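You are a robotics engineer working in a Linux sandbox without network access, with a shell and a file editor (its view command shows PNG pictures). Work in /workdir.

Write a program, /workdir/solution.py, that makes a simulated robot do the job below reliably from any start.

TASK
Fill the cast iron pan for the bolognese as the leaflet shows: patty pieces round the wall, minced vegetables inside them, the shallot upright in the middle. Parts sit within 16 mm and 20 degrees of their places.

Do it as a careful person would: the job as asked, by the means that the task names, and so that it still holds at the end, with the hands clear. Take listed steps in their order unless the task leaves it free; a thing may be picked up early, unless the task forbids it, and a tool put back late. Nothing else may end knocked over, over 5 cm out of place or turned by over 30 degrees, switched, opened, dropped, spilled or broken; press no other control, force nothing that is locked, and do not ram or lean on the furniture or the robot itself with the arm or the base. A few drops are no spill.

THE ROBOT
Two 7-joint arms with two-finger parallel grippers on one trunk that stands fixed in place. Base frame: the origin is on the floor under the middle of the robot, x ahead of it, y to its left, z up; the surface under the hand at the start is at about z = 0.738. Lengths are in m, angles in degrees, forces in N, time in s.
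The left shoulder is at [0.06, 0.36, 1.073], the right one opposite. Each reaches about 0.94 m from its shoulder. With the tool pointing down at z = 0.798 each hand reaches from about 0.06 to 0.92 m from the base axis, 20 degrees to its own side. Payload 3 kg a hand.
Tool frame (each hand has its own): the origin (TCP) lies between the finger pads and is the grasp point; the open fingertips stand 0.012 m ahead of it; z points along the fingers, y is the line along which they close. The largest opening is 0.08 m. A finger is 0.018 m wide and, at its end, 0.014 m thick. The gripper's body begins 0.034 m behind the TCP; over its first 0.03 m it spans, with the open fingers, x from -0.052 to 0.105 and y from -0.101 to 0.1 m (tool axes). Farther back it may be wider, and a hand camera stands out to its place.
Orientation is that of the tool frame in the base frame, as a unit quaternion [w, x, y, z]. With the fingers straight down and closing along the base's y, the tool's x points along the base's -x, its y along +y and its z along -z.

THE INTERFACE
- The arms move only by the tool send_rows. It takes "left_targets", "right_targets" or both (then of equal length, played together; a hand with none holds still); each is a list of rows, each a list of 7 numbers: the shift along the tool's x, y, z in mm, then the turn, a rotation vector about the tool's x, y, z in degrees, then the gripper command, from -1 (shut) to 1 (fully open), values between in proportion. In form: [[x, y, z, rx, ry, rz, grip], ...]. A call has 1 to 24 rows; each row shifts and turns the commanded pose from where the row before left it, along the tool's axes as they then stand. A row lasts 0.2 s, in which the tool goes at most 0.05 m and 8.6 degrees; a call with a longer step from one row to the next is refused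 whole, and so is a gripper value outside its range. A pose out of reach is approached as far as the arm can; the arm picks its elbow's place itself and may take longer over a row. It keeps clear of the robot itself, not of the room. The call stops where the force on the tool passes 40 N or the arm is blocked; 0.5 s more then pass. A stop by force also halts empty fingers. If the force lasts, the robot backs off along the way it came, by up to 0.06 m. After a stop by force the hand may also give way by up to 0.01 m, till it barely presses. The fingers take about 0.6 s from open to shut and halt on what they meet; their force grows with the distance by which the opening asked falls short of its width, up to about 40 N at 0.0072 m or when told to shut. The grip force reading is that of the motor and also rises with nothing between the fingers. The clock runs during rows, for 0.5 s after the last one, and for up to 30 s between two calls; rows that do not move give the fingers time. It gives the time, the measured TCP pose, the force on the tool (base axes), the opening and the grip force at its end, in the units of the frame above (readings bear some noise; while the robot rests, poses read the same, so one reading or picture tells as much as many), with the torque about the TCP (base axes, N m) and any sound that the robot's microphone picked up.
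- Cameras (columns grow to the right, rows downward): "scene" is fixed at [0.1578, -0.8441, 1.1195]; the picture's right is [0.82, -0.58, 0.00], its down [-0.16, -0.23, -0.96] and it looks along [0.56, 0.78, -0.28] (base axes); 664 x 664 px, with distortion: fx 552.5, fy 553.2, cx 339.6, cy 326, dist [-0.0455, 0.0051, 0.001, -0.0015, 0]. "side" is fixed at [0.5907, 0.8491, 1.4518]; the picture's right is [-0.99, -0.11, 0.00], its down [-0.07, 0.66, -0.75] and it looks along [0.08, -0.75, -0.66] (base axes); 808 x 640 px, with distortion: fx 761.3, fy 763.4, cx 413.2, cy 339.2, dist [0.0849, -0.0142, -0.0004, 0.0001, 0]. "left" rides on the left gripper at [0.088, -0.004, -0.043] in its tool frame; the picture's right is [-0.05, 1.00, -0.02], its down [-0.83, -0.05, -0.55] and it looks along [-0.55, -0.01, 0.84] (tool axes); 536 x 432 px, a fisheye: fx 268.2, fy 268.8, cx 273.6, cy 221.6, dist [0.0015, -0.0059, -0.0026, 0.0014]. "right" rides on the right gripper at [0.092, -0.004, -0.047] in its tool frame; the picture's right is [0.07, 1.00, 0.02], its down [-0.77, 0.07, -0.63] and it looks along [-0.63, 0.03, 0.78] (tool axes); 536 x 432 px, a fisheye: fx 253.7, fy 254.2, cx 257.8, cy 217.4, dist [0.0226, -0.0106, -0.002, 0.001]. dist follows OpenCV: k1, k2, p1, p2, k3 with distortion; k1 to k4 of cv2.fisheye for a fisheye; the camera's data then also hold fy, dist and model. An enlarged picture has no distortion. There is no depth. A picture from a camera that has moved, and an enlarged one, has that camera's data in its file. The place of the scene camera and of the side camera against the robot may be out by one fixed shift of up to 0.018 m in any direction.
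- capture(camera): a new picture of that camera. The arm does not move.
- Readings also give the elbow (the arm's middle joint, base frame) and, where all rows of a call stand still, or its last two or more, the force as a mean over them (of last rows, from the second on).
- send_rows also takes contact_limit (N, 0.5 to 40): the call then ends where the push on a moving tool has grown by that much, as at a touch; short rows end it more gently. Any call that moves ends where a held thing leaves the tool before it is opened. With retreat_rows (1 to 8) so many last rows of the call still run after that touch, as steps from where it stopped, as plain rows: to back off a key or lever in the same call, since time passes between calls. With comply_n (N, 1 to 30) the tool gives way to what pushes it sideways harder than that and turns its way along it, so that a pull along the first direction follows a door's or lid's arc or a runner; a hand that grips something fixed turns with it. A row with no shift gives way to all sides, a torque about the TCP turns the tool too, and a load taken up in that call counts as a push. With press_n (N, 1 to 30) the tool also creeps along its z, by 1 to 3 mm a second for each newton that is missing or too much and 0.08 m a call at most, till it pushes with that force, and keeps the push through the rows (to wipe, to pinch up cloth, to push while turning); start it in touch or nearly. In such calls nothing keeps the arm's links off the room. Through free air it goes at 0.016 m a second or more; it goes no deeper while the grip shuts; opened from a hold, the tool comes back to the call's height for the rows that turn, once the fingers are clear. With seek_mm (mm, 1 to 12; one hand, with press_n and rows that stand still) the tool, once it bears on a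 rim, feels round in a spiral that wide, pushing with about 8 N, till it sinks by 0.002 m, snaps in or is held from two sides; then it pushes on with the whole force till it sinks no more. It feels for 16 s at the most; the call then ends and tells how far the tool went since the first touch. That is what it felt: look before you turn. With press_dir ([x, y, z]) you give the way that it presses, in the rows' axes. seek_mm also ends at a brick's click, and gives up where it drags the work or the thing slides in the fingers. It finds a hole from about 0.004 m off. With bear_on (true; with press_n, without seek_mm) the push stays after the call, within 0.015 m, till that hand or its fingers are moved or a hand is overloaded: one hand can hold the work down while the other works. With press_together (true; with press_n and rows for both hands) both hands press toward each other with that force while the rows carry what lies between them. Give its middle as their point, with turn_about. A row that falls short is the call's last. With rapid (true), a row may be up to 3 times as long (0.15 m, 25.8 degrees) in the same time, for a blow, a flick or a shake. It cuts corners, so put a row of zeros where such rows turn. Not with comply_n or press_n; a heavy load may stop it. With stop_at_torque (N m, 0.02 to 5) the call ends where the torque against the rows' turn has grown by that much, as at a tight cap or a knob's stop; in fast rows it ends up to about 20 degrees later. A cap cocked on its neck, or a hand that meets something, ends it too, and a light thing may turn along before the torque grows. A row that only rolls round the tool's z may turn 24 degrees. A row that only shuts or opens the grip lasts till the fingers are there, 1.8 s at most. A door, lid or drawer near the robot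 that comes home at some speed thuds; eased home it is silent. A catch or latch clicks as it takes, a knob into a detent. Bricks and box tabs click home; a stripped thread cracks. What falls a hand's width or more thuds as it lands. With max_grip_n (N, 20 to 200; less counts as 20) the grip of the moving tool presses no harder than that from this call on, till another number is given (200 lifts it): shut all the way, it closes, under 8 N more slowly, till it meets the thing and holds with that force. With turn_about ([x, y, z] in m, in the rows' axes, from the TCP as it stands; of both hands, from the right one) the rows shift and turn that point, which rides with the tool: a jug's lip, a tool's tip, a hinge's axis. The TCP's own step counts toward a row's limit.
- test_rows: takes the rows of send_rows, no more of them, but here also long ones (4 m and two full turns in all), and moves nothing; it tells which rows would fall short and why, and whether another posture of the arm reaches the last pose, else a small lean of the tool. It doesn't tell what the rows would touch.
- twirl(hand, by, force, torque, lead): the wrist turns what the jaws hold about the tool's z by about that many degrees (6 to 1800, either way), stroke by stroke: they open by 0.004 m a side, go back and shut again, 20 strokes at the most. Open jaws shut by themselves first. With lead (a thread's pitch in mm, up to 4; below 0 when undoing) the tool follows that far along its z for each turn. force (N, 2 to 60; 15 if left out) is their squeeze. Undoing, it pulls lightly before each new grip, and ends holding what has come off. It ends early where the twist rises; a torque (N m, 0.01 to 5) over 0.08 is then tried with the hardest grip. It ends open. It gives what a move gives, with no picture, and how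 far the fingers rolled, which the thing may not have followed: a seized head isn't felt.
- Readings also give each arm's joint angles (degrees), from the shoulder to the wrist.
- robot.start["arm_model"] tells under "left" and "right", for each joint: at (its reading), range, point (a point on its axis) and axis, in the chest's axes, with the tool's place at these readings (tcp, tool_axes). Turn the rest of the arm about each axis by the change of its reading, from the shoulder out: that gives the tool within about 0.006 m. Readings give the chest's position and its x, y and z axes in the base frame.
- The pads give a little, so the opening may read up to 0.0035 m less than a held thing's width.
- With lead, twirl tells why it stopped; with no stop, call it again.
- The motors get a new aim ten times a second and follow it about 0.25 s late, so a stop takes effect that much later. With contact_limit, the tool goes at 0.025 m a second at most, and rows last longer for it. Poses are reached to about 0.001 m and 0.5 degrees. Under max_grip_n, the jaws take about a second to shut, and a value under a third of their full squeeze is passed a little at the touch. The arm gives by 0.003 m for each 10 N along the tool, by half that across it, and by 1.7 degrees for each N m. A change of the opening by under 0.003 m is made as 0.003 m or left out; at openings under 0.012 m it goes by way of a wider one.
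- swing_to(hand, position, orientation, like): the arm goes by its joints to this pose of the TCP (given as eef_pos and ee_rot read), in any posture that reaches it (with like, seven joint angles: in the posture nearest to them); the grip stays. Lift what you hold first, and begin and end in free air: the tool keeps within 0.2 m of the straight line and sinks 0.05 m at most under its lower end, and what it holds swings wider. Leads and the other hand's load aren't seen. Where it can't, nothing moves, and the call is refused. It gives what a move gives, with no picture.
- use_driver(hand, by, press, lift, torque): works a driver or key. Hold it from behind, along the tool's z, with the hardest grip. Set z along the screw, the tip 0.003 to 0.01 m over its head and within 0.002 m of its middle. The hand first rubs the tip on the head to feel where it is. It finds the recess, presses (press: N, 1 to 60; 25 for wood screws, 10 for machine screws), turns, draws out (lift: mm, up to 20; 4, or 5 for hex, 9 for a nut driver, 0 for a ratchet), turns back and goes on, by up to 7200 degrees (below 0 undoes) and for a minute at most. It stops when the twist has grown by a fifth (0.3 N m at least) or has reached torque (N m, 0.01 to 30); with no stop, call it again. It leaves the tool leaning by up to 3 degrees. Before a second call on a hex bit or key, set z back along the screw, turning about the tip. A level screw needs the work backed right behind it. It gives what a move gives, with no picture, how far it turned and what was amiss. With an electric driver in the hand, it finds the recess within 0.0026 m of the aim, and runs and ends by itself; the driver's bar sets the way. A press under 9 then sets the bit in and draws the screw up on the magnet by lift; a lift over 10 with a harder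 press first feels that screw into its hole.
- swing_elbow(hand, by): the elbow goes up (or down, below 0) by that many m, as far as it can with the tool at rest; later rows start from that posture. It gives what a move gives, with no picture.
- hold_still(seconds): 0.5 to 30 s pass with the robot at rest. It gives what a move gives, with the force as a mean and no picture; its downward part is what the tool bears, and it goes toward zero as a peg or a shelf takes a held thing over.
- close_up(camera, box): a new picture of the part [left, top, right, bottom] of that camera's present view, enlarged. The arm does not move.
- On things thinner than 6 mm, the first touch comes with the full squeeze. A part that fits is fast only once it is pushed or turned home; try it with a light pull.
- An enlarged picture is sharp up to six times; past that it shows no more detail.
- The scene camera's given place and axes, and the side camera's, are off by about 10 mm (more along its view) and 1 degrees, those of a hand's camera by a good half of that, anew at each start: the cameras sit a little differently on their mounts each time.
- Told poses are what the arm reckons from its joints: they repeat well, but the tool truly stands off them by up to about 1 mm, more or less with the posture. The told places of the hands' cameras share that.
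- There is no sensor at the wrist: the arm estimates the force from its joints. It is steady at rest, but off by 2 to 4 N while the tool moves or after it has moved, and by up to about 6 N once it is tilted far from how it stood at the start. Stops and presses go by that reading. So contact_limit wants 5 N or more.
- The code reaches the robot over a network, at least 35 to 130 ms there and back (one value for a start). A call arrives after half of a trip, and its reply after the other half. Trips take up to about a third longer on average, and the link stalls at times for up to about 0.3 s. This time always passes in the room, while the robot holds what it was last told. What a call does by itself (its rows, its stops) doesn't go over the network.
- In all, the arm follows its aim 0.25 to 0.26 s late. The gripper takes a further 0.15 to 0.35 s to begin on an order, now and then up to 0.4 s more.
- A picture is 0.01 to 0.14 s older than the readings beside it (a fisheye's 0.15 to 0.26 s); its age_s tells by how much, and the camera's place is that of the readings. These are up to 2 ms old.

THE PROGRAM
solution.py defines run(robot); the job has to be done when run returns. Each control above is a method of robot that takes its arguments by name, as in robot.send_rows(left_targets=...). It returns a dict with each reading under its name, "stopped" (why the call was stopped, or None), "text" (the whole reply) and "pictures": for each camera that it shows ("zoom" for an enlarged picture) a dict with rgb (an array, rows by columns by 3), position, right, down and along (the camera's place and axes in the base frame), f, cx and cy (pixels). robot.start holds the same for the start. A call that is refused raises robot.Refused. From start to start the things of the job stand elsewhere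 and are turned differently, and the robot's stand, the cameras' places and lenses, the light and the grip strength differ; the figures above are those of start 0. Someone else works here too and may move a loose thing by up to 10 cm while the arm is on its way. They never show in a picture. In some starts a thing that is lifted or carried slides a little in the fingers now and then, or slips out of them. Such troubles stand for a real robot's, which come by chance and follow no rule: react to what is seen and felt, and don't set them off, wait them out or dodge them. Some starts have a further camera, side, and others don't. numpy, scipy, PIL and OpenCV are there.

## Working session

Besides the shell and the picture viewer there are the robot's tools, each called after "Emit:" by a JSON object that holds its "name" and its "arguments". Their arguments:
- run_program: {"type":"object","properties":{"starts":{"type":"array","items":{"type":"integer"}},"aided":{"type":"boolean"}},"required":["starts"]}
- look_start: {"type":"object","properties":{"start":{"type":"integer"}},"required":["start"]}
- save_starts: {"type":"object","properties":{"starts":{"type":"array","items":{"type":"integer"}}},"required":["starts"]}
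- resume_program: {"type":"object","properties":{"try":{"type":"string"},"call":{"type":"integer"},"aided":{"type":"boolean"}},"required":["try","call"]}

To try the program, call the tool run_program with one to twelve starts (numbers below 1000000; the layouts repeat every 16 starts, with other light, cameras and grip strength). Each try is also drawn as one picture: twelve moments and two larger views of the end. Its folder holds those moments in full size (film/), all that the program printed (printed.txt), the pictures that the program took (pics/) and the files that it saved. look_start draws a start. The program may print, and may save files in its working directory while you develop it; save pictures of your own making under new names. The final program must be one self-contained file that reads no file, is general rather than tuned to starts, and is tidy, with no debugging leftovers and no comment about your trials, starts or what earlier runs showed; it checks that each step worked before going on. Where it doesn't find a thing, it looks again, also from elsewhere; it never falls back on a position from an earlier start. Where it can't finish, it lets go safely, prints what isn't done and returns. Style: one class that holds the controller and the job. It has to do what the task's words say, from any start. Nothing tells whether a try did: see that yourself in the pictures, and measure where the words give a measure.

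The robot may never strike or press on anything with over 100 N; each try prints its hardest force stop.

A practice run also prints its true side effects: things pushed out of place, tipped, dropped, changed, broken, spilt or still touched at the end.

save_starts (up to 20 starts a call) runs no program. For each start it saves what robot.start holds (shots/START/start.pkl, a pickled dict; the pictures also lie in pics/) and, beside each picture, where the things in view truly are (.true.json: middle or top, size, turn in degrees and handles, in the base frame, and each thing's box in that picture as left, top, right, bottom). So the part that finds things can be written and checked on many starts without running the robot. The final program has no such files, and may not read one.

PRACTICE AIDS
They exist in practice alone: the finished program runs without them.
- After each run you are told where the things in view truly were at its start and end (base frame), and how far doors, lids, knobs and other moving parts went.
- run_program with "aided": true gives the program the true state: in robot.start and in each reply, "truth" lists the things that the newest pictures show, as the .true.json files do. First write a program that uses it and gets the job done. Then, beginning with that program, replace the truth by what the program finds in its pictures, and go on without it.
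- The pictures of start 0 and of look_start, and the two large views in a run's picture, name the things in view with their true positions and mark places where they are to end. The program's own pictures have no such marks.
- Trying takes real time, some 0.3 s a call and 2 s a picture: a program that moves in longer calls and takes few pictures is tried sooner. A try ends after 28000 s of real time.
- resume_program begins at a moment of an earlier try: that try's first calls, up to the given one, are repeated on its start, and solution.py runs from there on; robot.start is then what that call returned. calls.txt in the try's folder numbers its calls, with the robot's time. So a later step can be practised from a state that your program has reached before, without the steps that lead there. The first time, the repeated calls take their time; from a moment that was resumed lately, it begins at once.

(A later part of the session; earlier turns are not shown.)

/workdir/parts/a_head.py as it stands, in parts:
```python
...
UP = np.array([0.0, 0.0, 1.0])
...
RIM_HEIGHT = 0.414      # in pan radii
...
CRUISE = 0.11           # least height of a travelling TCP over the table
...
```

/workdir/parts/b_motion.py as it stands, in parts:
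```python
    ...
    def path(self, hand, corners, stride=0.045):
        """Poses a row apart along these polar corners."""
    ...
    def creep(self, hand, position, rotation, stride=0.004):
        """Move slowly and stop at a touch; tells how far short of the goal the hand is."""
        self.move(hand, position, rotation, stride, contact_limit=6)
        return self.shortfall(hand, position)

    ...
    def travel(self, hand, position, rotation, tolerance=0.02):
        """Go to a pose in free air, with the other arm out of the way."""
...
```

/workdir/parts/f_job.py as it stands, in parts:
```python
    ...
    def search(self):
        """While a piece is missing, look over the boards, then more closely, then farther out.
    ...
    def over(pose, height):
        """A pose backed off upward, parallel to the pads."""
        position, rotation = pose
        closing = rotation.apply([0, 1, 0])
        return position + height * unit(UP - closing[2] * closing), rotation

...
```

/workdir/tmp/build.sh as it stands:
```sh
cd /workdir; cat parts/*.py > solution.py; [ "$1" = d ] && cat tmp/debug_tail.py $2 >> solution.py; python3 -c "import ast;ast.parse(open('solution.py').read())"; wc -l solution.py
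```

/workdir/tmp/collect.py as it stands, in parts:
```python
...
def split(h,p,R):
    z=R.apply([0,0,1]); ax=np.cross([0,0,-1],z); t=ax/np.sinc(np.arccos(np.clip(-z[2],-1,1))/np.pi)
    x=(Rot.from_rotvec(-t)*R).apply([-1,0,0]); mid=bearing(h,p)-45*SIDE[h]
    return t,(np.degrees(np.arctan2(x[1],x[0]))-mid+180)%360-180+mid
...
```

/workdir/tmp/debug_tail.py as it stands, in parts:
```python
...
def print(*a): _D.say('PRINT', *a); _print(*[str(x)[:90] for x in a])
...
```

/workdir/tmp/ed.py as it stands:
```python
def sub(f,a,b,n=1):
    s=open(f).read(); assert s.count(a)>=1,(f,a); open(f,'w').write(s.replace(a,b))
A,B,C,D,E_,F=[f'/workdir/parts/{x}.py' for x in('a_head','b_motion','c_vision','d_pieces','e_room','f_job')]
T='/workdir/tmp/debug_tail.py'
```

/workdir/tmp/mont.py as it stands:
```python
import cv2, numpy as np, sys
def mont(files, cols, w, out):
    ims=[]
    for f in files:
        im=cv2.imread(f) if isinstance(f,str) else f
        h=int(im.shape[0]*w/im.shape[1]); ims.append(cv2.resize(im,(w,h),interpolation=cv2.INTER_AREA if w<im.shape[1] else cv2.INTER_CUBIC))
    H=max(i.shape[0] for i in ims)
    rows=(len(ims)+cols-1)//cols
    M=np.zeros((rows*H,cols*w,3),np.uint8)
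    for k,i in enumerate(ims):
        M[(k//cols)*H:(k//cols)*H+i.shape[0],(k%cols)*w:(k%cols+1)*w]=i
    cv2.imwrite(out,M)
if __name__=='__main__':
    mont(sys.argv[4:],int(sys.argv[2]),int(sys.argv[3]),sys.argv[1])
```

View /workdir/tmp/a.png

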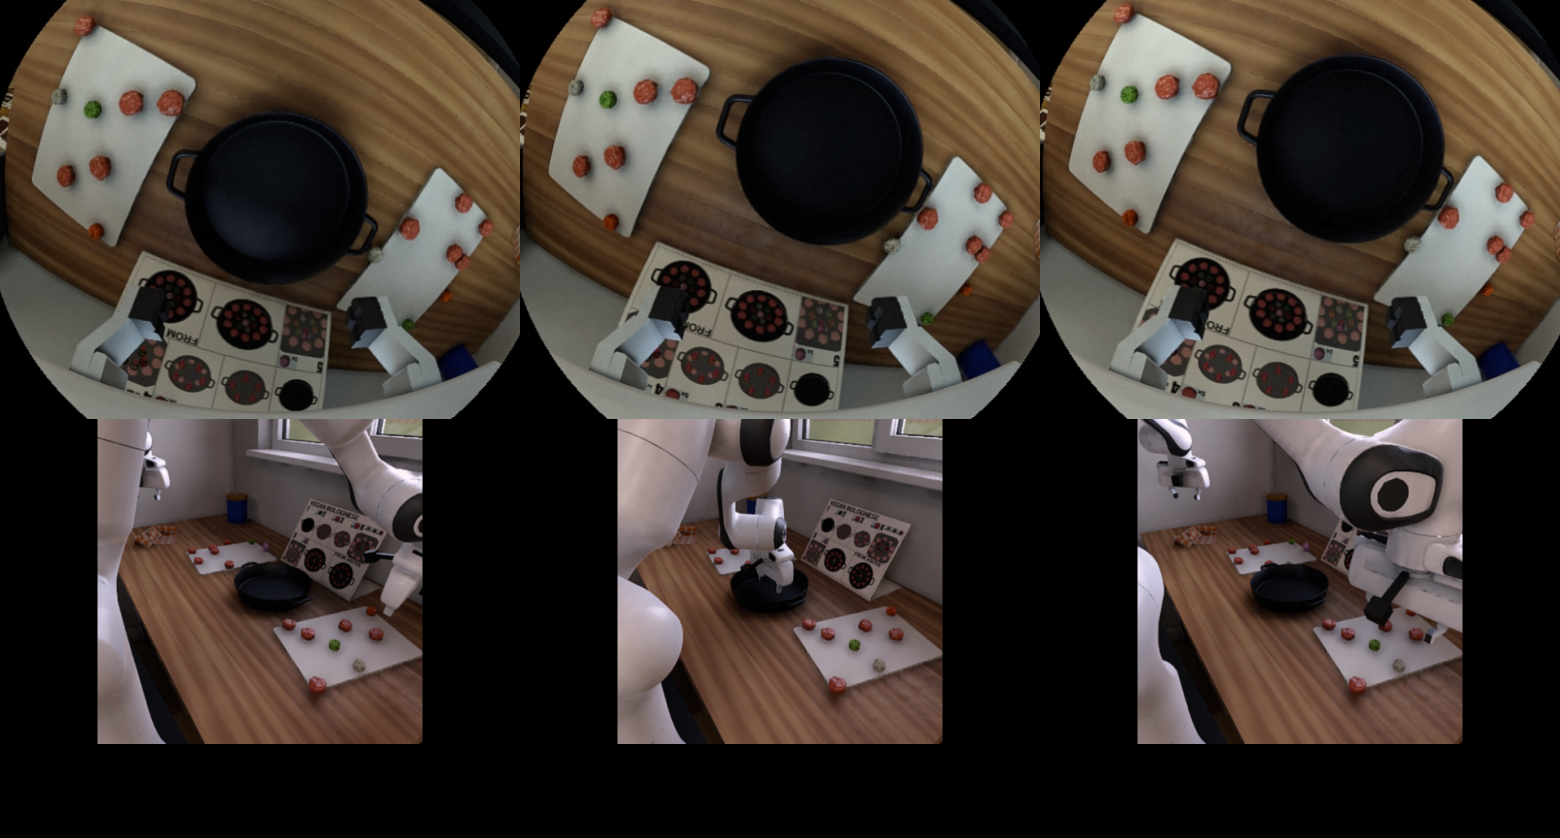

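```bash
cd /workdir; cat parts/e_room.py
```

```text
    # ---------------------------------------------------------------- clearances

    @staticmethod
    def hand_points(hand, position, rotation, opening):
        """Points along the edges of the hand and the wrist, for each of these poses."""
        finger = np.vstack([box_edges(*box, 0.007) for box in FINGER])
        finger = finger + np.reshape(opening, (-1, 1, 1)) * (0, 0.5, 0)
        palm = np.vstack([box_edges(*box, 0.018) for box in PALM])
        points = [position[:, None] + part @ rotation.inv().as_matrix()
                  for part in (finger, finger * (1, -1, 1), palm)]
        along = rotation.apply(UP)
        flange = position - 0.207 * along
        axle = unit(np.cross(along, flange - SHOULDER[hand]))
        frame = np.stack([np.cross(axle, along), axle, along], 1)
        wrist = flange[:, None] + box_edges(*WRIST, 0.1) @ frame
        return np.hstack([*points, wrist]).astype(np.float32)

    def off_room(self, points):
        """Distance from the leaflet, the wall and sill behind it, and what flanks the work."""
        card = self.leaflet
        offset = points - card.foot
        left, back, up = (offset @ axis for axis in (card.axes[0], unit(card.axes[1] * FLAT), UP))
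        stand = outside(abs(left) - card.half, offset @ card.axes[2],
                        up - 1.5 * card.half * card.axes[1, 2])
        sill = outside(0.09 - back, 0.27 - up)
        flanks = outside(np.minimum(left + 0.6, 0.75 - left), -0.22 - back)
        return np.min([stand, sill, flanks, 0.175 - back], 0)

    def off_pan(self, points):
        """Distance from the pan's flaring wall and from its handles."""
        pan = self.pan
        along, across = (abs((points - pan.middle) @ heading(pan.angle + turn)) for turn in (0, 90))
        out, above = apart(points, pan.middle), points[..., 2] - self.rim_level(pan.radius)
        wall = outside(0.97 * pan.radius + 0.17 * np.minimum(above, 0) - out,
                       out - pan.radius - 0.003, above)
        handles = outside(abs(along - 1.13 * pan.radius) - 0.13 * pan.radius,
                          across - 0.28 * pan.radius, above)
        return np.minimum(wall, handles)

    def off_board(self, points):
        """Distance from the board last seen."""
        room = points[..., 2] - self.table - BOARD_TOP
        low = room < 0.005
        beyond = (points[low, :2] @ self.board[:, :2].T + self.board[:, 2]).max(-1)
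        room[low] = outside(beyond - 0.002, room[low])
        return room

    def off_food(self, points, pieces):
        room = np.ones(points.shape[:-1])
        for piece in pieces:
            surface = self.surface(piece)
            beside = apart(points, piece.middle) - apart(surface, piece.middle).max()
            room = np.minimum(room, outside(beside, points[..., 2] - surface[:, 2].max()))
        return room

    def fixed(self, points):
        """Which of these points belong to the pan or the room."""
        return np.minimum(self.off_pan(points), self.off_room(points)) < 0.005

    def sight_room(self, spot, eye):
        """How closely the pan or the room comes to the lines of sight to a spot."""
        line = np.linspace(spot, eye, 30)[1:]
        return np.minimum(self.off_pan(line), self.off_room(line)).min(0)

    # ---------------------------------------------------------------- planning

    def strain(self, hand, position, rotation):
        """Cost of these poses for the arm."""
        span, bend, roll = self.posture(hand, position, rotation)
        twist = self.to_polar(hand, position, rotation)[:, 5]
        return (penalty(span, 0.69, 0.7175) + penalty(span, 0.32, 0.24) + penalty(bend, 32, 18)
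                + penalty(np.maximum(abs(roll), abs(twist)), 150, 163))

    def jitter(self, count):
        """Random costs, so that what is tried after a setback differs from what failed."""
        return self.chance.uniform(0, min(self.setbacks, 4), count)

    def viewpoint(self, hand, spot, distance, baseline, twist):
        """The two hand poses of a stereo pair that looks down on a spot, near this twist."""
        yaw, lean, off_axis = (grid.ravel() for grid in np.meshgrid(
            np.arange(0, 360, 15), np.arange(-12, 37, 8), (30, 40, 50)))
        rotation = attitude(yaw, lean)
        eye = spot - distance * attitude(yaw, lean - off_axis).apply(UP)
        position = eye - rotation.apply(self.camera[hand].eye)
        cost = (((off_axis - lean) / 20) ** 2 + (off_axis > 45) + self.jitter(len(yaw))
                + abs(self.to_polar(hand, position, rotation)[:, 5] - twist) / 60)
        sidestep = rotation.apply([0, baseline / 2, 0])
        for step in (-sidestep, sidestep):
            points = self.hand_points(hand, position + step, rotation, 0.08)
            room = np.minimum(self.off_room(points), self.off_pan(points))
            room = np.minimum(room, points[..., 2] - self.table - 0.055).min(1)
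            cost += (self.strain(hand, position + step, rotation) + penalty(room, 0.025, 0.012)
                     + 400 * np.maximum(0.02 - self.sight_room(spot, eye + step), 0))
        best = cost.argmin()
        if np.isinf(cost[best]):
            raise Setback(f"the {hand} hand has no view of a spot")
        return [(position[best] + side * sidestep[best], rotation[best]) for side in (-1, 1)]

    def holds(self, hand, piece, grid, slack, others, floor):
        """The poses and costs of the hand at a piece, for a grid of yaws and grasps.

        The jaws stand so many steps wider than the width at which they squeeze it a little.
        """
        yaw, lean, roll, rise, short, _ = grid.T
        radius, half = self.size(piece.kind)
        width = 1.96 * np.where(roll, half, radius) - 0.0012
        opening = width + slack * JAW_STEP
        upright, frame = attitude(yaw, lean, roll), Rotation.from_rotvec(tilting(piece.axis))
        rotation = frame * upright
        position = piece.middle + frame.apply(rise[:, None] * UP
                                              - short[:, None] * upright.apply(UP) * FLAT)
        cost = np.maximum(self.strain(hand, position, rotation),
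                          self.strain(hand, position * FLAT + (self.table + CRUISE) * UP, rotation))
        close = [other for other in others if apart(other.middle, piece.middle) < 0.14]
        usable = np.flatnonzero(np.isfinite(cost))
        points = self.hand_points(hand, position[usable], rotation[usable], opening[usable])
        for distance, easy, limit in ((lambda p: p[..., 2] - floor, 0.003, 0.001),
                                      (self.off_pan, 0.007, 0.002),
                                      (self.off_room, 0.016, 0.004),
                                      (lambda p: self.off_room(p + CRUISE * UP), 0.008, 0.004),
                                      (lambda p: self.off_food(p, close), 0.007, -0.001)):
            cost[usable] += penalty(distance(points).min(1), easy, limit)
            clear = np.isfinite(cost[usable])
            usable, points = usable[clear], points[clear]
        if self.board is not None and floor < self.table + BOARD_TOP - 0.002:
            cost[usable] += np.clip(5000 * (0.003 - self.off_board(points).min(1)), 0, 30)
        return Record(position=position, rotation=rotation, cost=cost + self.jitter(len(cost)),
                      twist=self.to_polar(hand, position, rotation)[:, 5], width=width,
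                      opening=opening)

    def pick_options(self, hand, piece, grid):
        """Holds square to a piece, tipped toward the arm for reach, or less slanted than it is."""
        others = [other for other in self.pieces if other is not piece]
        floor = np.clip(self.surface(piece)[:, 2].min(),
                        self.table + PAN_BOTTOM * self.in_pan(piece), self.table + BOARD_TOP)
        inward = heading(bearing(SHOULDER[hand] - piece.middle))
        steady, slant = piece.kind != "shallot", tilt(piece.axis)
        axes = [(piece.axis, 0), (unit(piece.axis + (0.2 if steady else 0.12) * inward), 6)]
        axes += [(Rotation.from_rotvec(tilting(piece.axis) * (1 - by / slant)).apply(UP), by / 6)
                 for by in (12, 24) if steady and by < slant + 5]
        for (axis, cost), (slack, more) in product(axes, ((4, 0), (2, 7))):
            holds = self.holds(hand, piece.but(axis=axis), grid, slack, others, floor)
            closing = holds.rotation.apply([0, 1, 0])
            holds.cost += (cost + more + 6 * abs(closing @ UP) + 8 * abs(closing @ piece.axis)
                           + abs(holds.twist - self.twist(hand)) / 200)
            yield holds

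    def place_options(self, hand, place, grid, others):
        """Holds that let a piece go on this place or just over it."""
        if self.off_food(self.surface(place), others).min() > 0.002:
            for drop, cost in ((0.001, 0), (0.005, 3)):
                holds = self.holds(hand, place.but(middle=place.middle + drop * UP), grid, 2,
                                   others, self.surface(place)[:, 2].min())
                holds.cost += cost
                yield holds

    def plan_move(self, hand, piece, place, grid, picks):
        """The best pair of holds with the same grasp, so that the piece arrives as it should."""
        best = Record(cost=np.inf)
        others = [other for other in self.pieces if other is not piece]
        index = np.arange(len(grid)).reshape(-1, len(GRASPS))
        i, k = (rows.ravel() for rows in np.broadcast_arrays(index[:, None], index[None]))
        for put in self.place_options(hand, place, grid, others):
            for pick in picks:
                cost = (pick.cost[i] + put.cost[k] + grid[i, -1]
                        + abs(pick.twist[i] - put.twist[k]) / 150)
                n = cost.argmin()
                if cost[n] < best.cost:
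                    best = Record(cost=cost[n], hand=hand, piece=piece, place=place,
                                  pick=(pick.position[i[n]], pick.rotation[i[n]]),
                                  put=(put.position[k[n]], put.rotation[k[n]]),
                                  width=pick.width[i[n]], opening=pick.opening[i[n]])
        return best

    def resting(self, kind, spot, level, axis=UP):
        place = Record(kind=kind, middle=spot * FLAT, axis=axis)
        place.middle[2] = self.table + level - self.surface(place)[:, 2].min()
        return place

    def by_pan(self, back, left):
        """A spot on the table, so far behind the pan's middle and to its left."""
        across = self.leaflet.axes[0]
        return self.pan.middle + back * np.cross(across, UP) + left * across

    @staticmethod
    def nearest_hand(spot):
        return "left" if spot[1] > 0 else "right"

    def progress(self):
        """The open places of each step, and the pieces that are not on a place."""
        pan, steps, loose = self.pan, [], list(self.pieces)
        for step in STEPS:
            steps.append([])
            for kind, out, angle in step:
                spot = pan.middle + out * pan.radius * heading(pan.angle + angle)
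                there = [piece for piece in loose if piece.kind == kind
                         and apart(piece.middle, spot) < self.leeway and tilt(piece.axis) < 17
                         and self.surface(piece)[:, 2].min() < self.table + 0.011]
                if there:
                    loose.remove(there[0])
                else:
                    steps[-1].append(self.resting(kind, spot, PAN_BOTTOM))
        return [places for places in steps if places], loose

    @staticmethod
    def wanted(steps, loose):
        return [piece for piece in loose if any(piece.kind == place.kind for place in steps[0])]

    def candidates(self, steps, loose):
        """Moves that serve the first open step, each with a handicap.

        Besides the direct ones there are moves to the free table before the pan: they hand a
        piece over to the other arm, get it out of another piece's way, stand it up, or lay it
        where it can be stood up.
        """
        places = sum(steps, [])
        stretch = np.array([[apart(place.middle, SHOULDER[self.nearest_hand(piece.middle)]) ** 6
                             + 100 * (piece.kind != place.kind) for piece in loose]
                            for place in places])
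        shared_out = {places[i]: self.nearest_hand(loose[k].middle)
                      for i, k in zip(*linear_sum_assignment(stretch))}
        wanted = self.wanted(steps, loose)
        spots = [self.by_pan(-self.pan.radius - before, left)
                 for before, left in ((0.07, 0), (0.09, 0.11), (0.09, -0.11))]
        for piece in loose:
            handicap = 2.5 * (piece not in self.fresh) + 2 * (not self.in_pan(piece))
            handicap += 2 * max(0, piece.doubt - 2)
            hand = self.nearest_hand(piece.middle)
            arms = [arm for arm in SIDE if apart(piece.middle, SHOULDER[arm]) < 0.91
                    and piece.middle[1] * SIDE[arm] > -0.28]
            for place, arm in product(steps[0], arms):
                if piece.kind == place.kind:
                    crossing = 4 * (arm != shared_out.get(place)) + 2 * (arm != hand)
                    yield handicap + crossing, arm, piece, place
            aside = tilt(piece.axis) < 14 and apart(np.array(spots), piece.middle).min() < 0.03
            in_way = any(apart(piece.middle, other.middle) < 0.07 for other in wanted + steps[0])
            axes = [(UP, 12 if piece in wanted else 18)]
            if tilt(piece.axis) > 60:
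                axes.append((yawing(180 - bearing(piece.axis)).apply(piece.axis), 35))
            if in_way and not aside:
                for spot, (axis, more) in product(spots, axes):
                    yield handicap + more, hand, piece, self.resting(piece.kind, spot, 0, axis)

    def next_move(self, steps, loose):
        """The cheapest move; if it is a hard one, the angles between the grid's are tried too."""
        best = Record(cost=np.inf)
        moves = sorted(self.candidates(steps, loose), key=lambda move: move[0])
        for first_yaw, more_lean in ((0, 0), (5, 3), (5, 0), (0, 3)):
            grid = np.array([(yaw, lean + more_lean, *rest)
                             for yaw in range(first_yaw, 360, 10) for lean, *rest in GRASPS])
            picks = {}
            for handicap, hand, piece, place in moves:
                if best.cost < handicap + 6:
                    break
                if (hand, piece) not in picks:
                    picks[hand, piece] = list(self.pick_options(hand, piece, grid))
                plan = self.plan_move(hand, piece, place, grid, picks[hand, piece])
                plan.cost += handicap
                best = min(best, plan, key=lambda option: option.cost)
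            if best.cost < 20:
                break
        return best
```

```bash
cd /workdir; cat parts/f_job.py
```

```text
    # ---------------------------------------------------------------- looking

    def view_from(self, hand, eye, yaw, lean):
        rotation = attitude(yaw, lean)
        self.travel(hand, np.array(eye) - rotation.apply(self.camera[hand].eye), rotation)
        self.wait(1.0)
        return self.capture(hand)

    def calibrate(self, hand, pan_middle):
        """Find how a camera sits on its bracket, and what white looks like to it."""
        side = SIDE[hand]
        board = pan_middle * FLAT + (0, 0.34 * side, self.table + BOARD_TOP)
        eye = (0.62 - 0.02 * self.setbacks, board[1], 0.99)
        views = [self.view_from(hand, eye, yaw * side, lean)
                 for yaw, lean in ((80, 10), (0, 0), (0, 36), (-90, 10), (-170, 0))]
        views.insert(0, views.pop(2))
        error = self.fit_mount(views)
        self.white[hand] = self.white_of([self.plan_view(view, board, 0.15, 0.002)
                                          for view in views])
        self.mount_error[hand] = error

    def view_pan(self):
        """A picture from high over the table; after a setback, from a little elsewhere."""
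        return self.view_from("right", (0.52, -0.1, 1.12) + 0.02 * self.jitter(3) * FLAT, 15, 15)

    def feel_floor(self, spot):
        """The height at which the fingertips touch twice running."""
        rotation, below = attitude(0, 0), spot + (self.table - 0.01) * UP
        self.travel("right", below + 0.06 * UP, rotation)
        heights = [np.inf]
        while len(heights) < 5 and self.creep("right", below, rotation, 0.001) > 0.003:
            heights.append(self.pose("right")[0][2] - FINGER[0, 1, 2])
            if heights[-2] - heights[-1] < 0.001:
                return heights[-1]
        raise Setback("the pan's floor was not felt")

    def find_pan(self):
        """Locate the pan, feel for the height of its floor, and locate the leaflet."""
        rough_middle = self.spot_pan(self.view_pan())[0]
        for hand in ("left", "right"):
            if hand not in self.white:
                self.calibrate(hand, rough_middle)
        pan = self.fit_pan(self.view_pan())
        if not self.leaflet:
            floor = self.feel_floor(pan.middle)
            view = self.view_pan()
            if apart(self.fit_pan(view).middle, pan.middle) > 0.01:
                raise Setback("the pan has moved while its floor was felt")
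            self.table = floor - PAN_BOTTOM
            pan = self.fit_pan(view)
            eyes = [pan.middle + (-0.1, side, 1.08) for side in (0.01, -0.07)]
            self.leaflet = self.fit_leaflet(
                [self.view_from("right", eye, 0, -12) for eye in eyes], pan)
        self.pan = pan

    def look(self, hand, spot, distance, twist=None):
        """Take a stereo pair of a spot and bring the list of pieces up to date."""
        spot = spot * FLAT + (self.table + 0.025) * UP
        first, second = self.viewpoint(hand, spot, distance, 0.045 + distance / 8,
                                       self.twist(hand) if twist is None else twist)
        half_angle = 32 if distance == NEAR else 38
        self.grip[hand] = 1.0
        self.travel(hand, *first)
        self.wait(1.0)
        views = [self.close_up(hand, spot, half_angle)]
        position, rotation = self.pose(hand)
        self.move(hand, position + second[0] - first[0], rotation)
        if self.shortfall(hand, position) < 0.03:
            raise Setback(f"the {hand} hand could not step aside")
        self.wait(1.0)
        views.append(self.close_up(hand, spot, half_angle))
        scan = self.stereo(views, spot, distance * half_angle / 52, 0.0003 + distance / 550)
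        found = self.find_pieces(scan, self.white[hand])
        self.pieces = found + [piece for piece in self.pieces if piece.doubt < 5
                               and not self.overlaps(piece, found) and not self.gone(scan, piece)]
        self.fresh = found if distance == NEAR else []
        self.board = self.find_board(scan.plans[0]) if distance == NEAR else None

    def gone(self, scan, piece):
        return self.in_view(scan, piece) and not any(
            self.shows_shape(plan, piece) and self.shows_colour(plan, piece) for plan in scan.plans)

    def shows_shape(self, plan, piece):
        """Whether a plan view has this piece's outline where it is thought to be."""
        contour, contrast = self.contour(plan, piece)
        return contrast > 0.45 and abs(self.excess_mm(plan, piece, contour)).mean() < 2.8

    def shows_colour(self, plan, piece):
        chroma = np.median(plan.chroma[self.silhouette(plan, piece)], 0)
        return self.colour_misfit(piece.kind, chroma) < 1.5

    def missing(self):
        needed = Counter(kind for step in STEPS for kind, _, _ in step)
        return (needed - Counter(piece.kind for piece in self.pieces)).total()

    def search(self):
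        """While a piece is missing, look over the boards, then more closely, then farther out.

        Each round begins with what the one before has seen only in part.
        """
        boards = [(-0.1, 0.26), (-0.1, 0.44), (0.14, 0.44), (0.14, 0.26)]
        closely = list(product((0.18, 0.08, -0.02, -0.12), (0.24, 0.34, 0.44)))
        round_pan = list((self.pan.radius + 0.025) * heading(np.arange(18, 180, 36))[:, :2])
        beyond = [(-0.24, 0.1), (-0.26, 0.34), (-0.18, 0.54), (0.1, 0.54), (0.28, 0.36)]
        rounds = ((FAR, boards), (NEAR, closely + round_pan), (FAR, beyond), (NEAR, []))
        last, self.glimpses = self.last_spot, []
        for distance, offsets in rounds:
            spots = [self.by_pan(back, side * out) for side in (-1, 1) for back, out in offsets]
            spots.append(self.pan.middle)
            if last is not None:
                spots = sorted([last, *spots], key=lambda spot: (
                    self.nearest_hand(spot) != self.nearest_hand(last), apart(spot, last)))
            unknown = [piece for piece in self.glimpses if not self.overlaps(piece, self.pieces)]
            self.glimpses = []
            for spot in [piece.middle for piece in unknown] + spots:
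                if not self.missing():
                    return
                try:
                    self.look(self.nearest_hand(spot), spot, distance)
                except TROUBLES as setback:
                    print(f"Searching on: {setback}")

    def hidden(self, piece, eye):
        """Whether the pan or other food covers part of a piece from here."""
        line = np.linspace(piece.middle, eye, 30)
        others = [other for other in self.pieces if other is not piece]
        room = np.minimum(self.off_pan(line), self.off_food(line, others))
        return (room < np.linspace(self.size(piece.kind)[0], 0.003, 30)).any()

    def check_piece(self, hand, piece):
        """Make sure that a piece is still there, unless it was twice missed and refound here."""
        view = self.close_up(hand, piece.middle, 26)
        sight = unit(view.eye - piece.middle)
        plan = self.plan_view(view, piece.middle, 0.05, 0.0006, bearing(sight) + 90, sight)
        self.describe(plan, self.white[hand])
        false_alarms = sum(apart(piece.middle, spot) < 0.004 for spot in self.missed_at)
        if not (self.shows_shape(plan, piece) or self.hidden(piece, view.eye) or false_alarms > 1):
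            self.missed_at.append(piece.middle)
            raise Setback(f"the {piece.kind} is no longer where it was seen")

    def shows_rim(self, hand):
        """Whether a hand sees most of the rim where it was measured."""
        pan, view = self.pan, self.capture(hand)
        edge = self.rim_points(view, pan.middle, pan.radius, 0.025)
        rays = unit(edge - view.eye)
        past_load = rays @ unit(self.pose(hand)[0] - view.eye) < 0.95
        on_rim = abs((apart(edge, pan.middle) - pan.radius) * rays[:, 2]) < 0.0035
        return on_rim[past_load].sum() > 0.62 * max(past_load.sum(), 30)

    def check_pan(self, hand):
        """Make sure that the pan has not moved; in doubt, from high over it."""
        if not self.shows_rim(hand):
            spot = self.pan.middle + self.rim_level(self.pan.radius) * UP
            self.travel(hand, *self.viewpoint(hand, spot, FAR, 0, self.twist(hand))[0])
            self.wait(1.0)
            if apart(self.fit_pan(self.capture(hand)).middle, spot) > 0.009:
                raise PanMoved("the pan is no longer where it was seen")

    # ---------------------------------------------------------------- the job

    @staticmethod
    def over(pose, height):
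        """A pose backed off upward, parallel to the pads."""
        position, rotation = pose
        closing = rotation.apply([0, 1, 0])
        return position + height * unit(UP - closing[2] * closing), rotation

    def rise(self, hand):
        """Leave a piece slowly, then go up to the travelling height."""
        self.move(hand, *self.over(self.pose(hand), 0.025), 0.008)
        position, rotation = self.pose(hand)
        self.move(hand, np.maximum(position, (-9, -9, self.table + CRUISE)), rotation, 0.025)

    def take(self, move):
        hand, piece = move.hand, move.piece
        self.set_opening(hand, move.opening)
        try:
            self.travel(hand, *self.over(move.pick, 0.022 + self.size(piece.kind)[1]), 0.004)
            self.check_piece(hand, piece)
            shortfall = self.creep(hand, *move.pick)
            if self.state["stopped"]:
                self.move(hand, *self.over(self.pose(hand), 0.002))
            if shortfall > 0.005:
                raise Setback(f"the fingers did not get down beside the {piece.kind}")
            if not self.pinch(hand, move.width):
                self.set_opening(hand, move.opening)
                self.pieces.remove(piece)
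                raise Setback(f"the fingers did not feel the {piece.kind}")
        finally:
            self.rise(hand)

    def let_go(self, hand):
        self.set_opening(hand, self.opening(hand) + 2 * JAW_STEP)
        self.rise(hand)

    def set_down(self, hand, pose):
        """Lower what the hand holds onto a pose and let go of it."""
        self.travel(hand, *self.over(pose, 0.028), 0.006)
        if self.creep(hand, *pose) > 0.02:
            raise Setback("something lies under the piece")
        self.let_go(hand)

    def put_back(self, hand, pose):
        """Return a held piece to where it lay; failing that, lower it onto what is below."""
        try:
            self.set_down(hand, pose)
        except Setback:
            position, rotation = self.pose(hand)
            self.creep(hand, position * FLAT + pose[0] * UP, rotation)
            self.let_go(hand)

    def carry(self, move):
        """Bring a held piece to its place, or else back to where it lay."""
        hand, piece = move.hand, move.piece
        self.pieces.remove(piece)
        try:
            if self.holding(hand):
                position, rotation = move.put
                self.travel(hand, position * FLAT + (self.table + CRUISE) * UP, rotation)
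            if not self.holding(hand):
                raise Setback(f"the {piece.kind} slipped from the fingers")
            self.check_pan(hand)
            self.set_down(hand, move.put)
        except TROUBLES:
            if self.holding(hand):
                self.put_back(hand, move.pick)
            self.last_spot = self.pose(hand)[0]
            raise
        piece.middle, piece.axis = move.place.middle, move.place.axis
        self.pieces.append(piece)
        self.last_spot = self.pan.middle

    def advance(self):
        """Move one piece and look at the result."""
        for _ in range(5):
            if self.missing() > self.unfound:
                self.search()
                self.unfound = self.missing()
            steps, loose = self.progress()
            if not steps:
                return
            move = self.next_move(steps, loose)
            if np.isinf(move.cost):
                doubtful = self.wanted(steps, loose) or steps[0]
                spot = self.chance.choice([thing.middle for thing in doubtful])
                self.look(self.nearest_hand(spot), spot, NEAR)
                self.leeway = min(self.leeway + 0.002, 0.015)
                raise Setback("no piece can be brought to an open place")
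            self.last_spot = move.piece.middle
            if move.piece in self.fresh:
                self.take(move)
                self.carry(move)
                return self.look(move.hand, self.last_spot, FAR)
            move.piece.doubt += 1
            self.look(move.hand, move.piece.middle, NEAR, self.to_polar(move.hand, *move.pick)[5])
        raise Setback("no piece was seen well enough to take it")

    def open_places(self):
        if not self.pan:
            return [kind for step in STEPS for kind, _, _ in step]
        return [place.kind for places in self.progress()[0] for place in places]

    def fill(self):
        """Work until the pan is full, or until a dozen rounds have brought nothing."""
        fewest, idle = len(self.open_places()), 0
        while self.open_places() and idle < 12:
            try:
                if not self.pan:
                    self.find_pan()
                self.advance()
            except TROUBLES as setback:
                print(f"Trying again: {setback}")
                self.setbacks, self.unfound, self.fresh = self.setbacks + 1, 0, []
                if isinstance(setback, PanMoved):
                    self.pieces = [piece for piece in self.pieces if not self.in_pan(piece)]
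                    self.pan, self.last_spot = None, self.pan.middle
            idle += 1
            if len(self.open_places()) < fewest:
                fewest, idle, self.setbacks = len(self.open_places()), 0, 0

    def run(self):
        self.fill()
        for hand in SIDE:
            try:
                self.park(hand)
            except Setback as setback:
                print(f"Not done: {setback}")
        left = ", ".join(f"{count} {kind}" for kind, count in Counter(self.open_places()).items())
        print(f"Not done: the pan still lacks {left}" if left else "The pan is filled.")


def run(robot):
    PanFiller(robot).run()
```

```bash
cd /workdir/tmp; cp -r ../parts parts_043; python3 - <<'E'
from ed import *
sub(F,'''        self.travel("right", below + 0.06 * UP, rotation)
        heights = [np.inf]
''','''        self.travel("right", below + CRUISE * UP, rotation)
        self.creep("right", below + 0.05 * UP, rotation)
        heights = [np.inf]
''')
sub(F,'''        """Lower what the hand holds onto a pose and let go of it."""
        self.travel(hand, *self.over(pose, 0.028), 0.006)
''','''        """Lower what the hand holds onto a pose, by touch from the rim's height, and let go."""
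        self.travel(hand, *self.over(pose, RIM_HEIGHT * self.pan.radius), 0.006)
''')
E
sh build.sh; cd ..; grep -l "pan has moved\|pan is no longer" runs/*/printed.txt | tr '\n' ' '; echo; grep -c "slipped\|left the tool" runs/*/printed.txt | grep -v ":0" | tr '\n' ' '
for s in 9008 9009 9014; do echo; echo $s; python3 - <<E
import re
L=[l.split() for l in open('runs/043_start$s/calls.txt')]
print(''.join({'send_rows':'s','hold_still':'h','capture':'C','close_up':'Z'}.get(l[3],'?') for l in L))
E
done
```

```text
1452 solution.py
runs/026_start315/printed.txt 
runs/021_start275/printed.txt:10 runs/024_start288/printed.txt:1 runs/026_start306/printed.txt:3 runs/026_start309/printed.txt:3 runs/026_start311/printed.txt:2 runs/026_start314/printed.txt:3 runs/026_start315/printed.txt:2 runs/026_start316/printed.txt:1 runs/026_start318/printed.txt:1 runs/026_start319/printed.txt:2 runs/043_start9008/printed.txt:1 runs/043_start9009/printed.txt:1 runs/043_start9014/printed.txt:1 
9008
sshCsshCshCshCshCshCsshCshCshCshCshCshCssssshCshCshCshZshZshZshZshZshZshZshZsshZshZshZshZshZshZshZshZshZshZssZssssshhhhsssCsssssshZshZshZshZssZssssshhhsssCsssssshZshZsshZshZssZssssshhhsssCsssssshZshZshZshZssZssssshhhsssCsssssshZshZshZshZssZssssshhhhsssCsssssshZshZsshZshZssZssssshhhhsssCsssssshZshZshZshZssZssssshhhsssCsssssshZshZshZshZssZssssshhhss?sCsssssshZshZsshZshZssZssssshhhhsssCsssssshZshZshZshZssZssssshhhsssCsssssshZshZshZshZssZssssshhhssshhhsshhhhhhhhhhhhhhhshZshZshZshZssZssssshhhsssCsssssshZshZshZshZssZssssshhhssshhhsssCsssssshZshZshZshZssZssssshhhssshhhhhCsssssshZshZsshZshZsssZssssshhhss?sshhhhhCsssssshZshZshZshZ?shZshZsssZssssshhhss?sCsssssshZshZshZshZssZssssshhhhsssCsssssshZshZshZshZssZssssshhhsssCsssssshZshZs

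9009
sshCsshCshCshCshCshCsshCshCshCshCshCshCssssshCshCshCshZshZshZshZshZshZshZshZsshZshZ?s?shZshZshZshZshZshZssZssssshhhhsssCsssssshZshZ?shZshZssZssssshhhhsssCsssssshZshZssshZshZssZssssshhhhsssCsssssshZshZshZshZssZssssshhhhsssCsssss?shZshZshZshZssZssssshhhhsssCsssssshZshZsshZshZssZssssshhhhsssCsssssshZshZshZshZssZssssshhhsssCsssssshZshZsshZshZssZssssshhhsssCsssssshZshZshZshZssZssssshhhhsssCsssssshZshZshZshZssZssssshhhsssCsssssshZshZsshZshZssZssssshhhssshhhhss?shhhhhCsssssshZshZshZshZssZssssshhhhsshhhhhsCsssssshZshZsshZshZssZssssshhhhsssCsssssshZshZsshZshZssZssssshhhssshhhhsshhhhhsCsssssshZshZshZshZssZssssshhhssshhhhsssCsssssshZshZsshZshZssZssssshhhhsshhhhhhhhhhhhhhhshZshZshZshZshZshZssZssssshhhhsssCsssss?shZshZssshZshZssZssssshhhhsshhhhhshhhhhCsssssshZshZsshZshZssZssssshhhsssCsssssshZshZss

9014
sshCsshCshCshCshCshCsshCshCshCshCshCshCssssshCshCshCshZshZshZshZshZshZshZshZsshZshZshZshZshZshZshZshZssZssssshhhss?sCsssssshZshZshZshZssZssssshhhss?sCsssssshZshZsshZshZssZssssshhhsssCsssssshZshZshZshZssZssssshhhsssCsssssshZshZshZshZssZssssshhhsssCsssssshZshZsshZshZssZssssshhhhsssCsssssshZshZshZshZssZssssshhhssshhhsshhhhhsCsssssshZshZsshZshZssZssssshhhssssssssshZshZshZshZssZssssshhhhsssCsssssshZshZshZshZssZssssshhhssshhhsssCsssssshZshZsshZshZssZssssshhhhss?sCsssssshZshZsshZshZssZssssshhhhssshhhhsssCsssssshZshZshZshZssZssssshhhsssCsssssshZshZssshZshZssZssssshhhhsshhhhhshhhhhCsssssshZshZsshZshZssZssssshhhhsshhhhhshhhhhCsssssshZshZsshZshZssZssssshhhssshhhhsshhhhhsCsssssshZshZshZshZssZssssshhhssshhhhss?sC?shCsssssshZshZsshZshZssZssssshhhssshhhhssshhhhhCsssssshZshZs?shZshZssZssssshhhsssCsssssshZshZs
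```

```bash
cd /workdir/tmp; cat > t_slip.py <<'E'
import glob,os,cv2,re,sys
from mont import mont
ims=[]
for s,pat in ((9008,'h{14}'),(9009,'h{14}'),(9014,'s{9}')):
    d=f'../runs/043_start{s}'
    L=[l.split() for l in open(d+'/calls.txt')]
    t=''.join({'send_rows':'s','hold_still':'h','capture':'C','close_up':'Z'}.get(l[3],'?') for l in L)
    k=re.search(pat,t).start()
    n=sum(c in 'CZ' for c in t[:k])
    P=[p for p in sorted(glob.glob(d+'/pics/*.png')) if '000_' not in p]
    print(s,k,L[k-14:k+12])
    for p in (P[n-2],P[n-1],P[n],P[n+2]):
        im=cv2.resize(cv2.imread(p),(400,400),interpolation=cv2.INTER_AREA)
        im=cv2.convertScaleAbs(im,alpha=1.4)
        cv2.putText(im,f'{s} '+os.path.basename(p),(3,14),0,0.5,(0,0,255),1); ims.append(im)
mont(ims,4,400,'a.png')
E
python3 t_slip.py | tr -d "'[," | sed 's/ s / /g; s/send_rows/s/g; s/hold_still/h/g'
```

```text
9008 454 441 690.4 s] 442 691.7 s] 443 693.0 s] 444 694.0 h] 445 695.1 h] 446 696.2 h] 447 697.4 s] 448 698.5 s] 449 699.8 s] 450 700.9 h] 451 702.0 h] 452 703.1 h] 453 704.9 s] 454 706.5 s] 455 707.6 h] 456 708.7 h] 457 709.7 h] 458 710.8 h] 459 711.9 h] 460 713.0 h] 461 714.0 h] 462 715.1 h] 463 716.2 h] 464 717.2 h] 465 718.3 h] 466 719.4 h]]
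9009 654 641 974.6 s] 642 979.6 s] 643 979.7 close_up] 644 982.4 s] 645 983.7 s] 646 985.0 s] 647 986.2 s] 648 987.5 s] 649 989.1 h] 650 990.1 h] 651 991.1 h] 652 992.2 h] 653 993.9 s] 654 995.5 s] 655 996.5 h] 656 997.5 h] 657 998.6 h] 658 999.6 h] 659 1000.7 h] 660 1001.7 h] 661 1002.7 h] 662 1003.8 h] 663 1004.8 h] 664 1005.8 h] 665 1006.9 h] 666 1007.9 h]]
9014 353 340 525.0 s] 341 526.5 h] 342 526.6 close_up] 343 528.5 s] 344 530.5 s] 345 530.6 close_up] 346 533.4 s] 347 534.7 s] 348 535.9 s] 349 537.2 s] 350 538.5 s] 351 539.6 h] 352 540.6 h] 353 541.7 h] 354 543.7 s] 355 545.3 s] 356 546.7 s] 357 549.1 s] 358 551.6 s] 359 552.8 s] 360 554.6 s] 361 556.1 s] 362 558.0 s] 363 559.6 h] 364 559.7 close_up] 365 561.0 s]]
```

View /workdir/tmp/a.png

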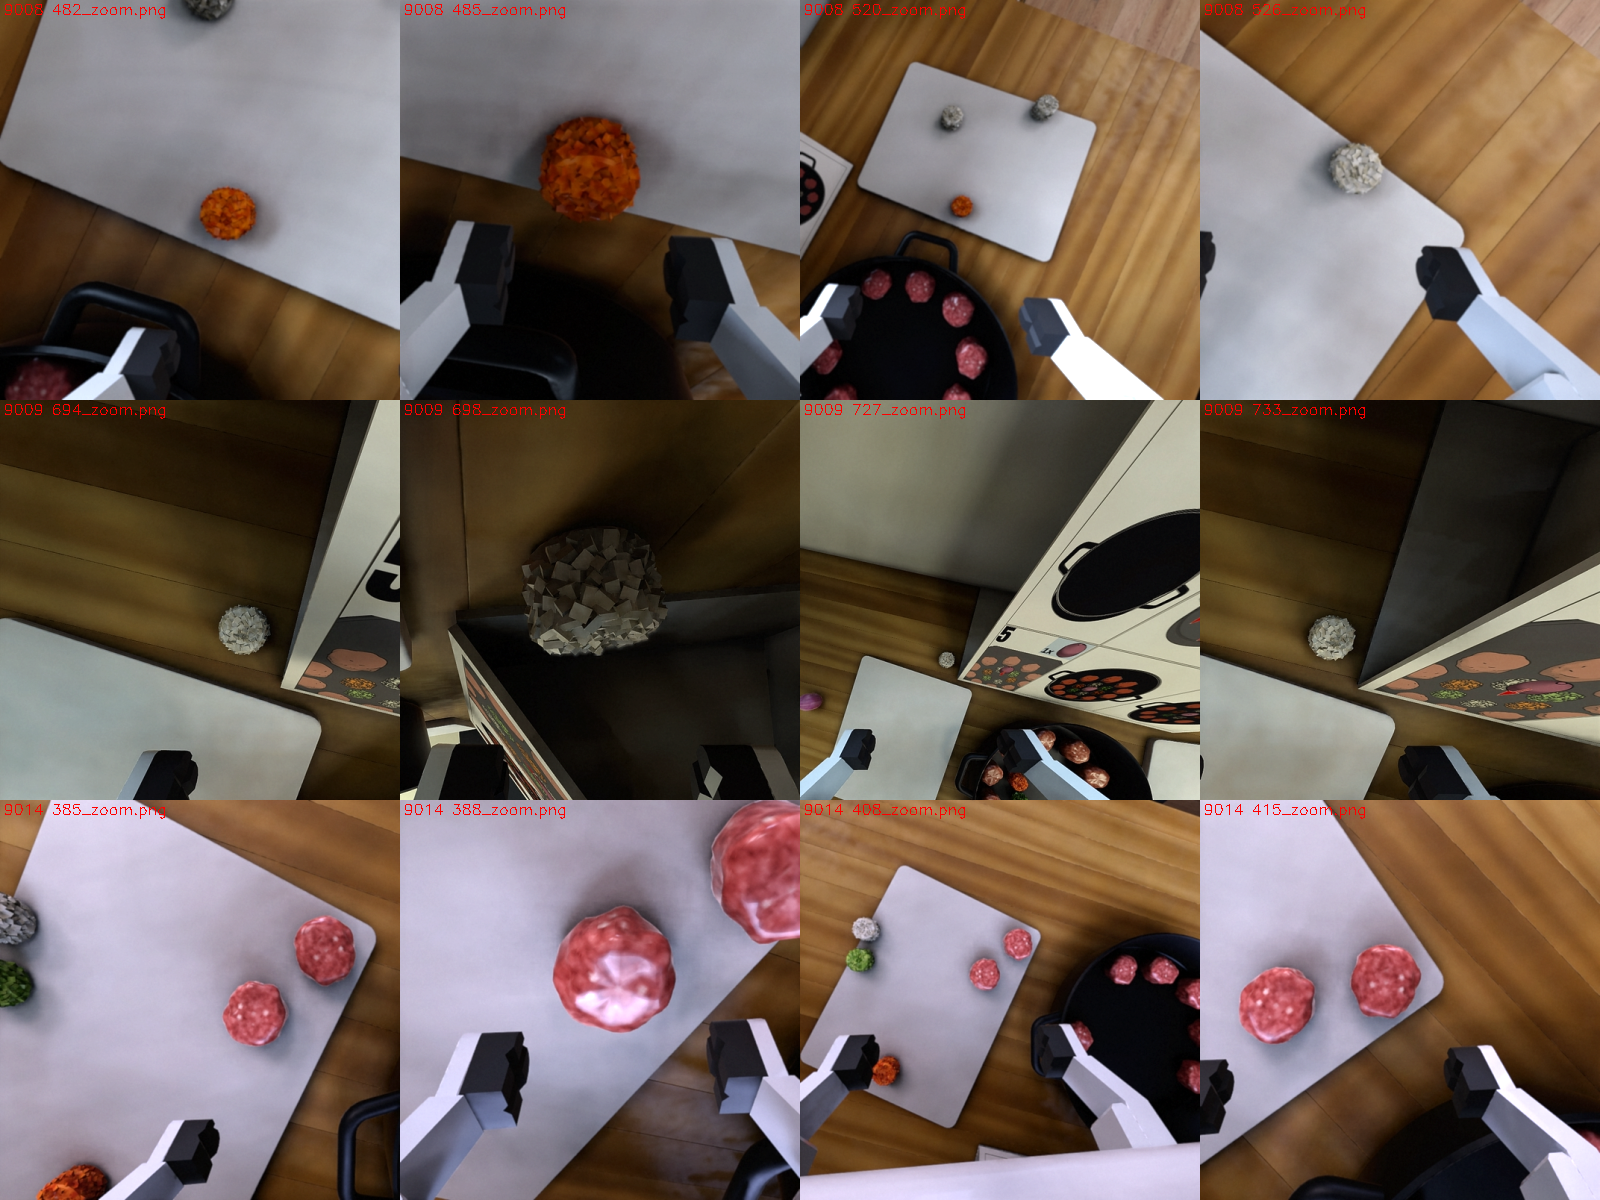

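Emit:
{"name": "run_program", "arguments": {"starts": [9015,315]}}

```text
start 9015: the program ran to its end; ended at 1114 s after 727 calls; force stops 0; side effects: none; picture: runs/044_start9015/film.png
truly, at the start (base frame, m): cast iron pan middle [0.632, -0.036, 0.772], turned -92.0 degrees; patty piece middle [0.442, -0.429, 0.765], turned 124.0 degrees; patty piece middle [0.547, 0.417, 0.765], turned -58.0 degrees; patty piece middle [0.701, -0.404, 0.765], turned -176.0 degrees; patty piece middle [0.636, 0.398, 0.765], turned -89.0 degrees; patty piece middle [0.552, -0.289, 0.765], turned 161.0 degrees; patty piece middle [0.625, 0.355, 0.765], turned 6.0 degrees; patty piece middle [0.666, -0.326, 0.765], turned 76.0 degrees; patty piece middle [0.605, 0.206, 0.765], turned -134.0 degrees; patty piece middle [0.539, -0.227, 0.765], turned -17.0 degrees; patty piece middle [0.523, 0.306, 0.765], turned -65.0 degrees; minced carrot portion middle [0.789, -0.328, 0.764], turned 99.0 degrees; minced celery portion middle [0.578, -0.363, 0.764], turned 177.0 degrees; minced onion portion middle [0.569, -0.448, 0.764], turned 5.0 degrees; minced carrot portion middle [0.735, 0.436, 0.755], turned -17.0 degrees; minced celery portion middle [0.826, 0.363, 0.764], turned -141.0 degrees
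truly, at the end (base frame, m): cast iron pan middle [0.632, -0.036, 0.772], turned -92.0 degrees; patty piece middle [0.577, -0.11, 0.761], turned -165.0 degrees; patty piece middle [0.582, 0.039, 0.761], turned -107.0 degrees; patty piece middle [0.543, -0.062, 0.761], turned 154.0 degrees; patty piece middle [0.69, 0.035, 0.761], turned -109.0 degrees; patty piece middle [0.629, -0.131, 0.761], turned -140.0 degrees; patty piece middle [0.719, -0.013, 0.761], turned -114.0 degrees; patty piece middle [0.684, -0.113, 0.761], turned 167.0 degrees; patty piece middle [0.545, -0.005, 0.761], turned -153.0 degrees; patty piece middle [0.721, -0.069, 0.761], turned 74.0 degrees; patty piece middle [0.637, 0.054, 0.761], turned -105.0 degrees; minced carrot portion middle [0.632, -0.079, 0.76], turned 99.0 degrees; minced celery portion middle [0.668, -0.059, 0.76], turned -123.0 degrees; minced onion portion middle [0.596, -0.058, 0.76], turned 45.0 degrees; minced carrot portion middle [0.633, 0.004, 0.76], turned 3.0 degrees; minced celery portion middle [0.597, -0.014, 0.76], turned -170.0 degrees
Trying again: the patty is no longer where it was seen
The pan is filled.

start 315: the program ran to its end; ended at 1204 s after 787 calls; force stops 0; side effects: none; picture: runs/044_start315/film.png
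truly, at the start (base frame, m): cast iron pan middle [0.704, -0.046, 0.763], turned -71.0 degrees; patty piece middle [0.766, -0.484, 0.755], turned 138.0 degrees; patty piece middle [0.561, 0.408, 0.755], turned 169.0 degrees; patty piece middle [0.613, -0.373, 0.755], turned 142.0 degrees; patty piece middle [0.56, 0.296, 0.755], turned 169.0 degrees; patty piece middle [0.655, -0.447, 0.755], turned 144.0 degrees; patty piece middle [0.6, 0.174, 0.755], turned 6.0 degrees; patty piece middle [0.838, -0.46, 0.755], turned 154.0 degrees; patty piece middle [0.529, 0.178, 0.755], turned -136.0 degrees; patty piece middle [0.708, -0.301, 0.755], turned -164.0 degrees; patty piece middle [0.68, 0.394, 0.755], turned -14.0 degrees; minced carrot portion middle [0.871, -0.349, 0.754], turned -58.0 degrees; minced celery portion middle [0.854, -0.277, 0.754], turned 164.0 degrees; minced onion portion middle [0.758, 0.385, 0.754], turned -108.0 degrees; minced carrot portion middle [0.711, 0.163, 0.754], turned 179.0 degrees; minced celery portion middle [0.889, -0.436, 0.754], turned -117.0 degrees
truly, at the end (base frame, m): cast iron pan middle [0.704, -0.046, 0.763], turned -71.0 degrees; patty piece middle [0.806, -0.046, 0.751], turned -162.0 degrees; patty piece middle [0.671, 0.049, 0.751], turned 139.0 degrees; patty piece middle [0.623, -0.109, 0.751], turned 173.0 degrees; patty piece middle [0.622, 0.012, 0.751], turned 133.0 degrees; patty piece middle [0.787, -0.106, 0.751], turned 174.0 degrees; patty piece middle [0.785, 0.013, 0.751], turned 138.0 degrees; patty piece middle [0.737, -0.143, 0.751], turned 104.0 degrees; patty piece middle [0.602, -0.05, 0.751], turned -156.0 degrees; patty piece middle [0.675, -0.143, 0.751], turned -155.0 degrees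; patty piece middle [0.733, 0.048, 0.751], turned -35.0 degrees; minced carrot portion middle [0.719, -0.091, 0.75], turned -115.0 degrees; minced celery portion middle [0.662, -0.042, 0.75], turned -139.0 degrees; minced onion portion middle [0.735, -0.016, 0.75], turned -136.0 degrees; minced carrot portion middle [0.69, -0.006, 0.75], turned 80.0 degrees; minced celery portion middle [0.747, -0.055, 0.75], turned -117.0 degrees
The pan is filled.
```

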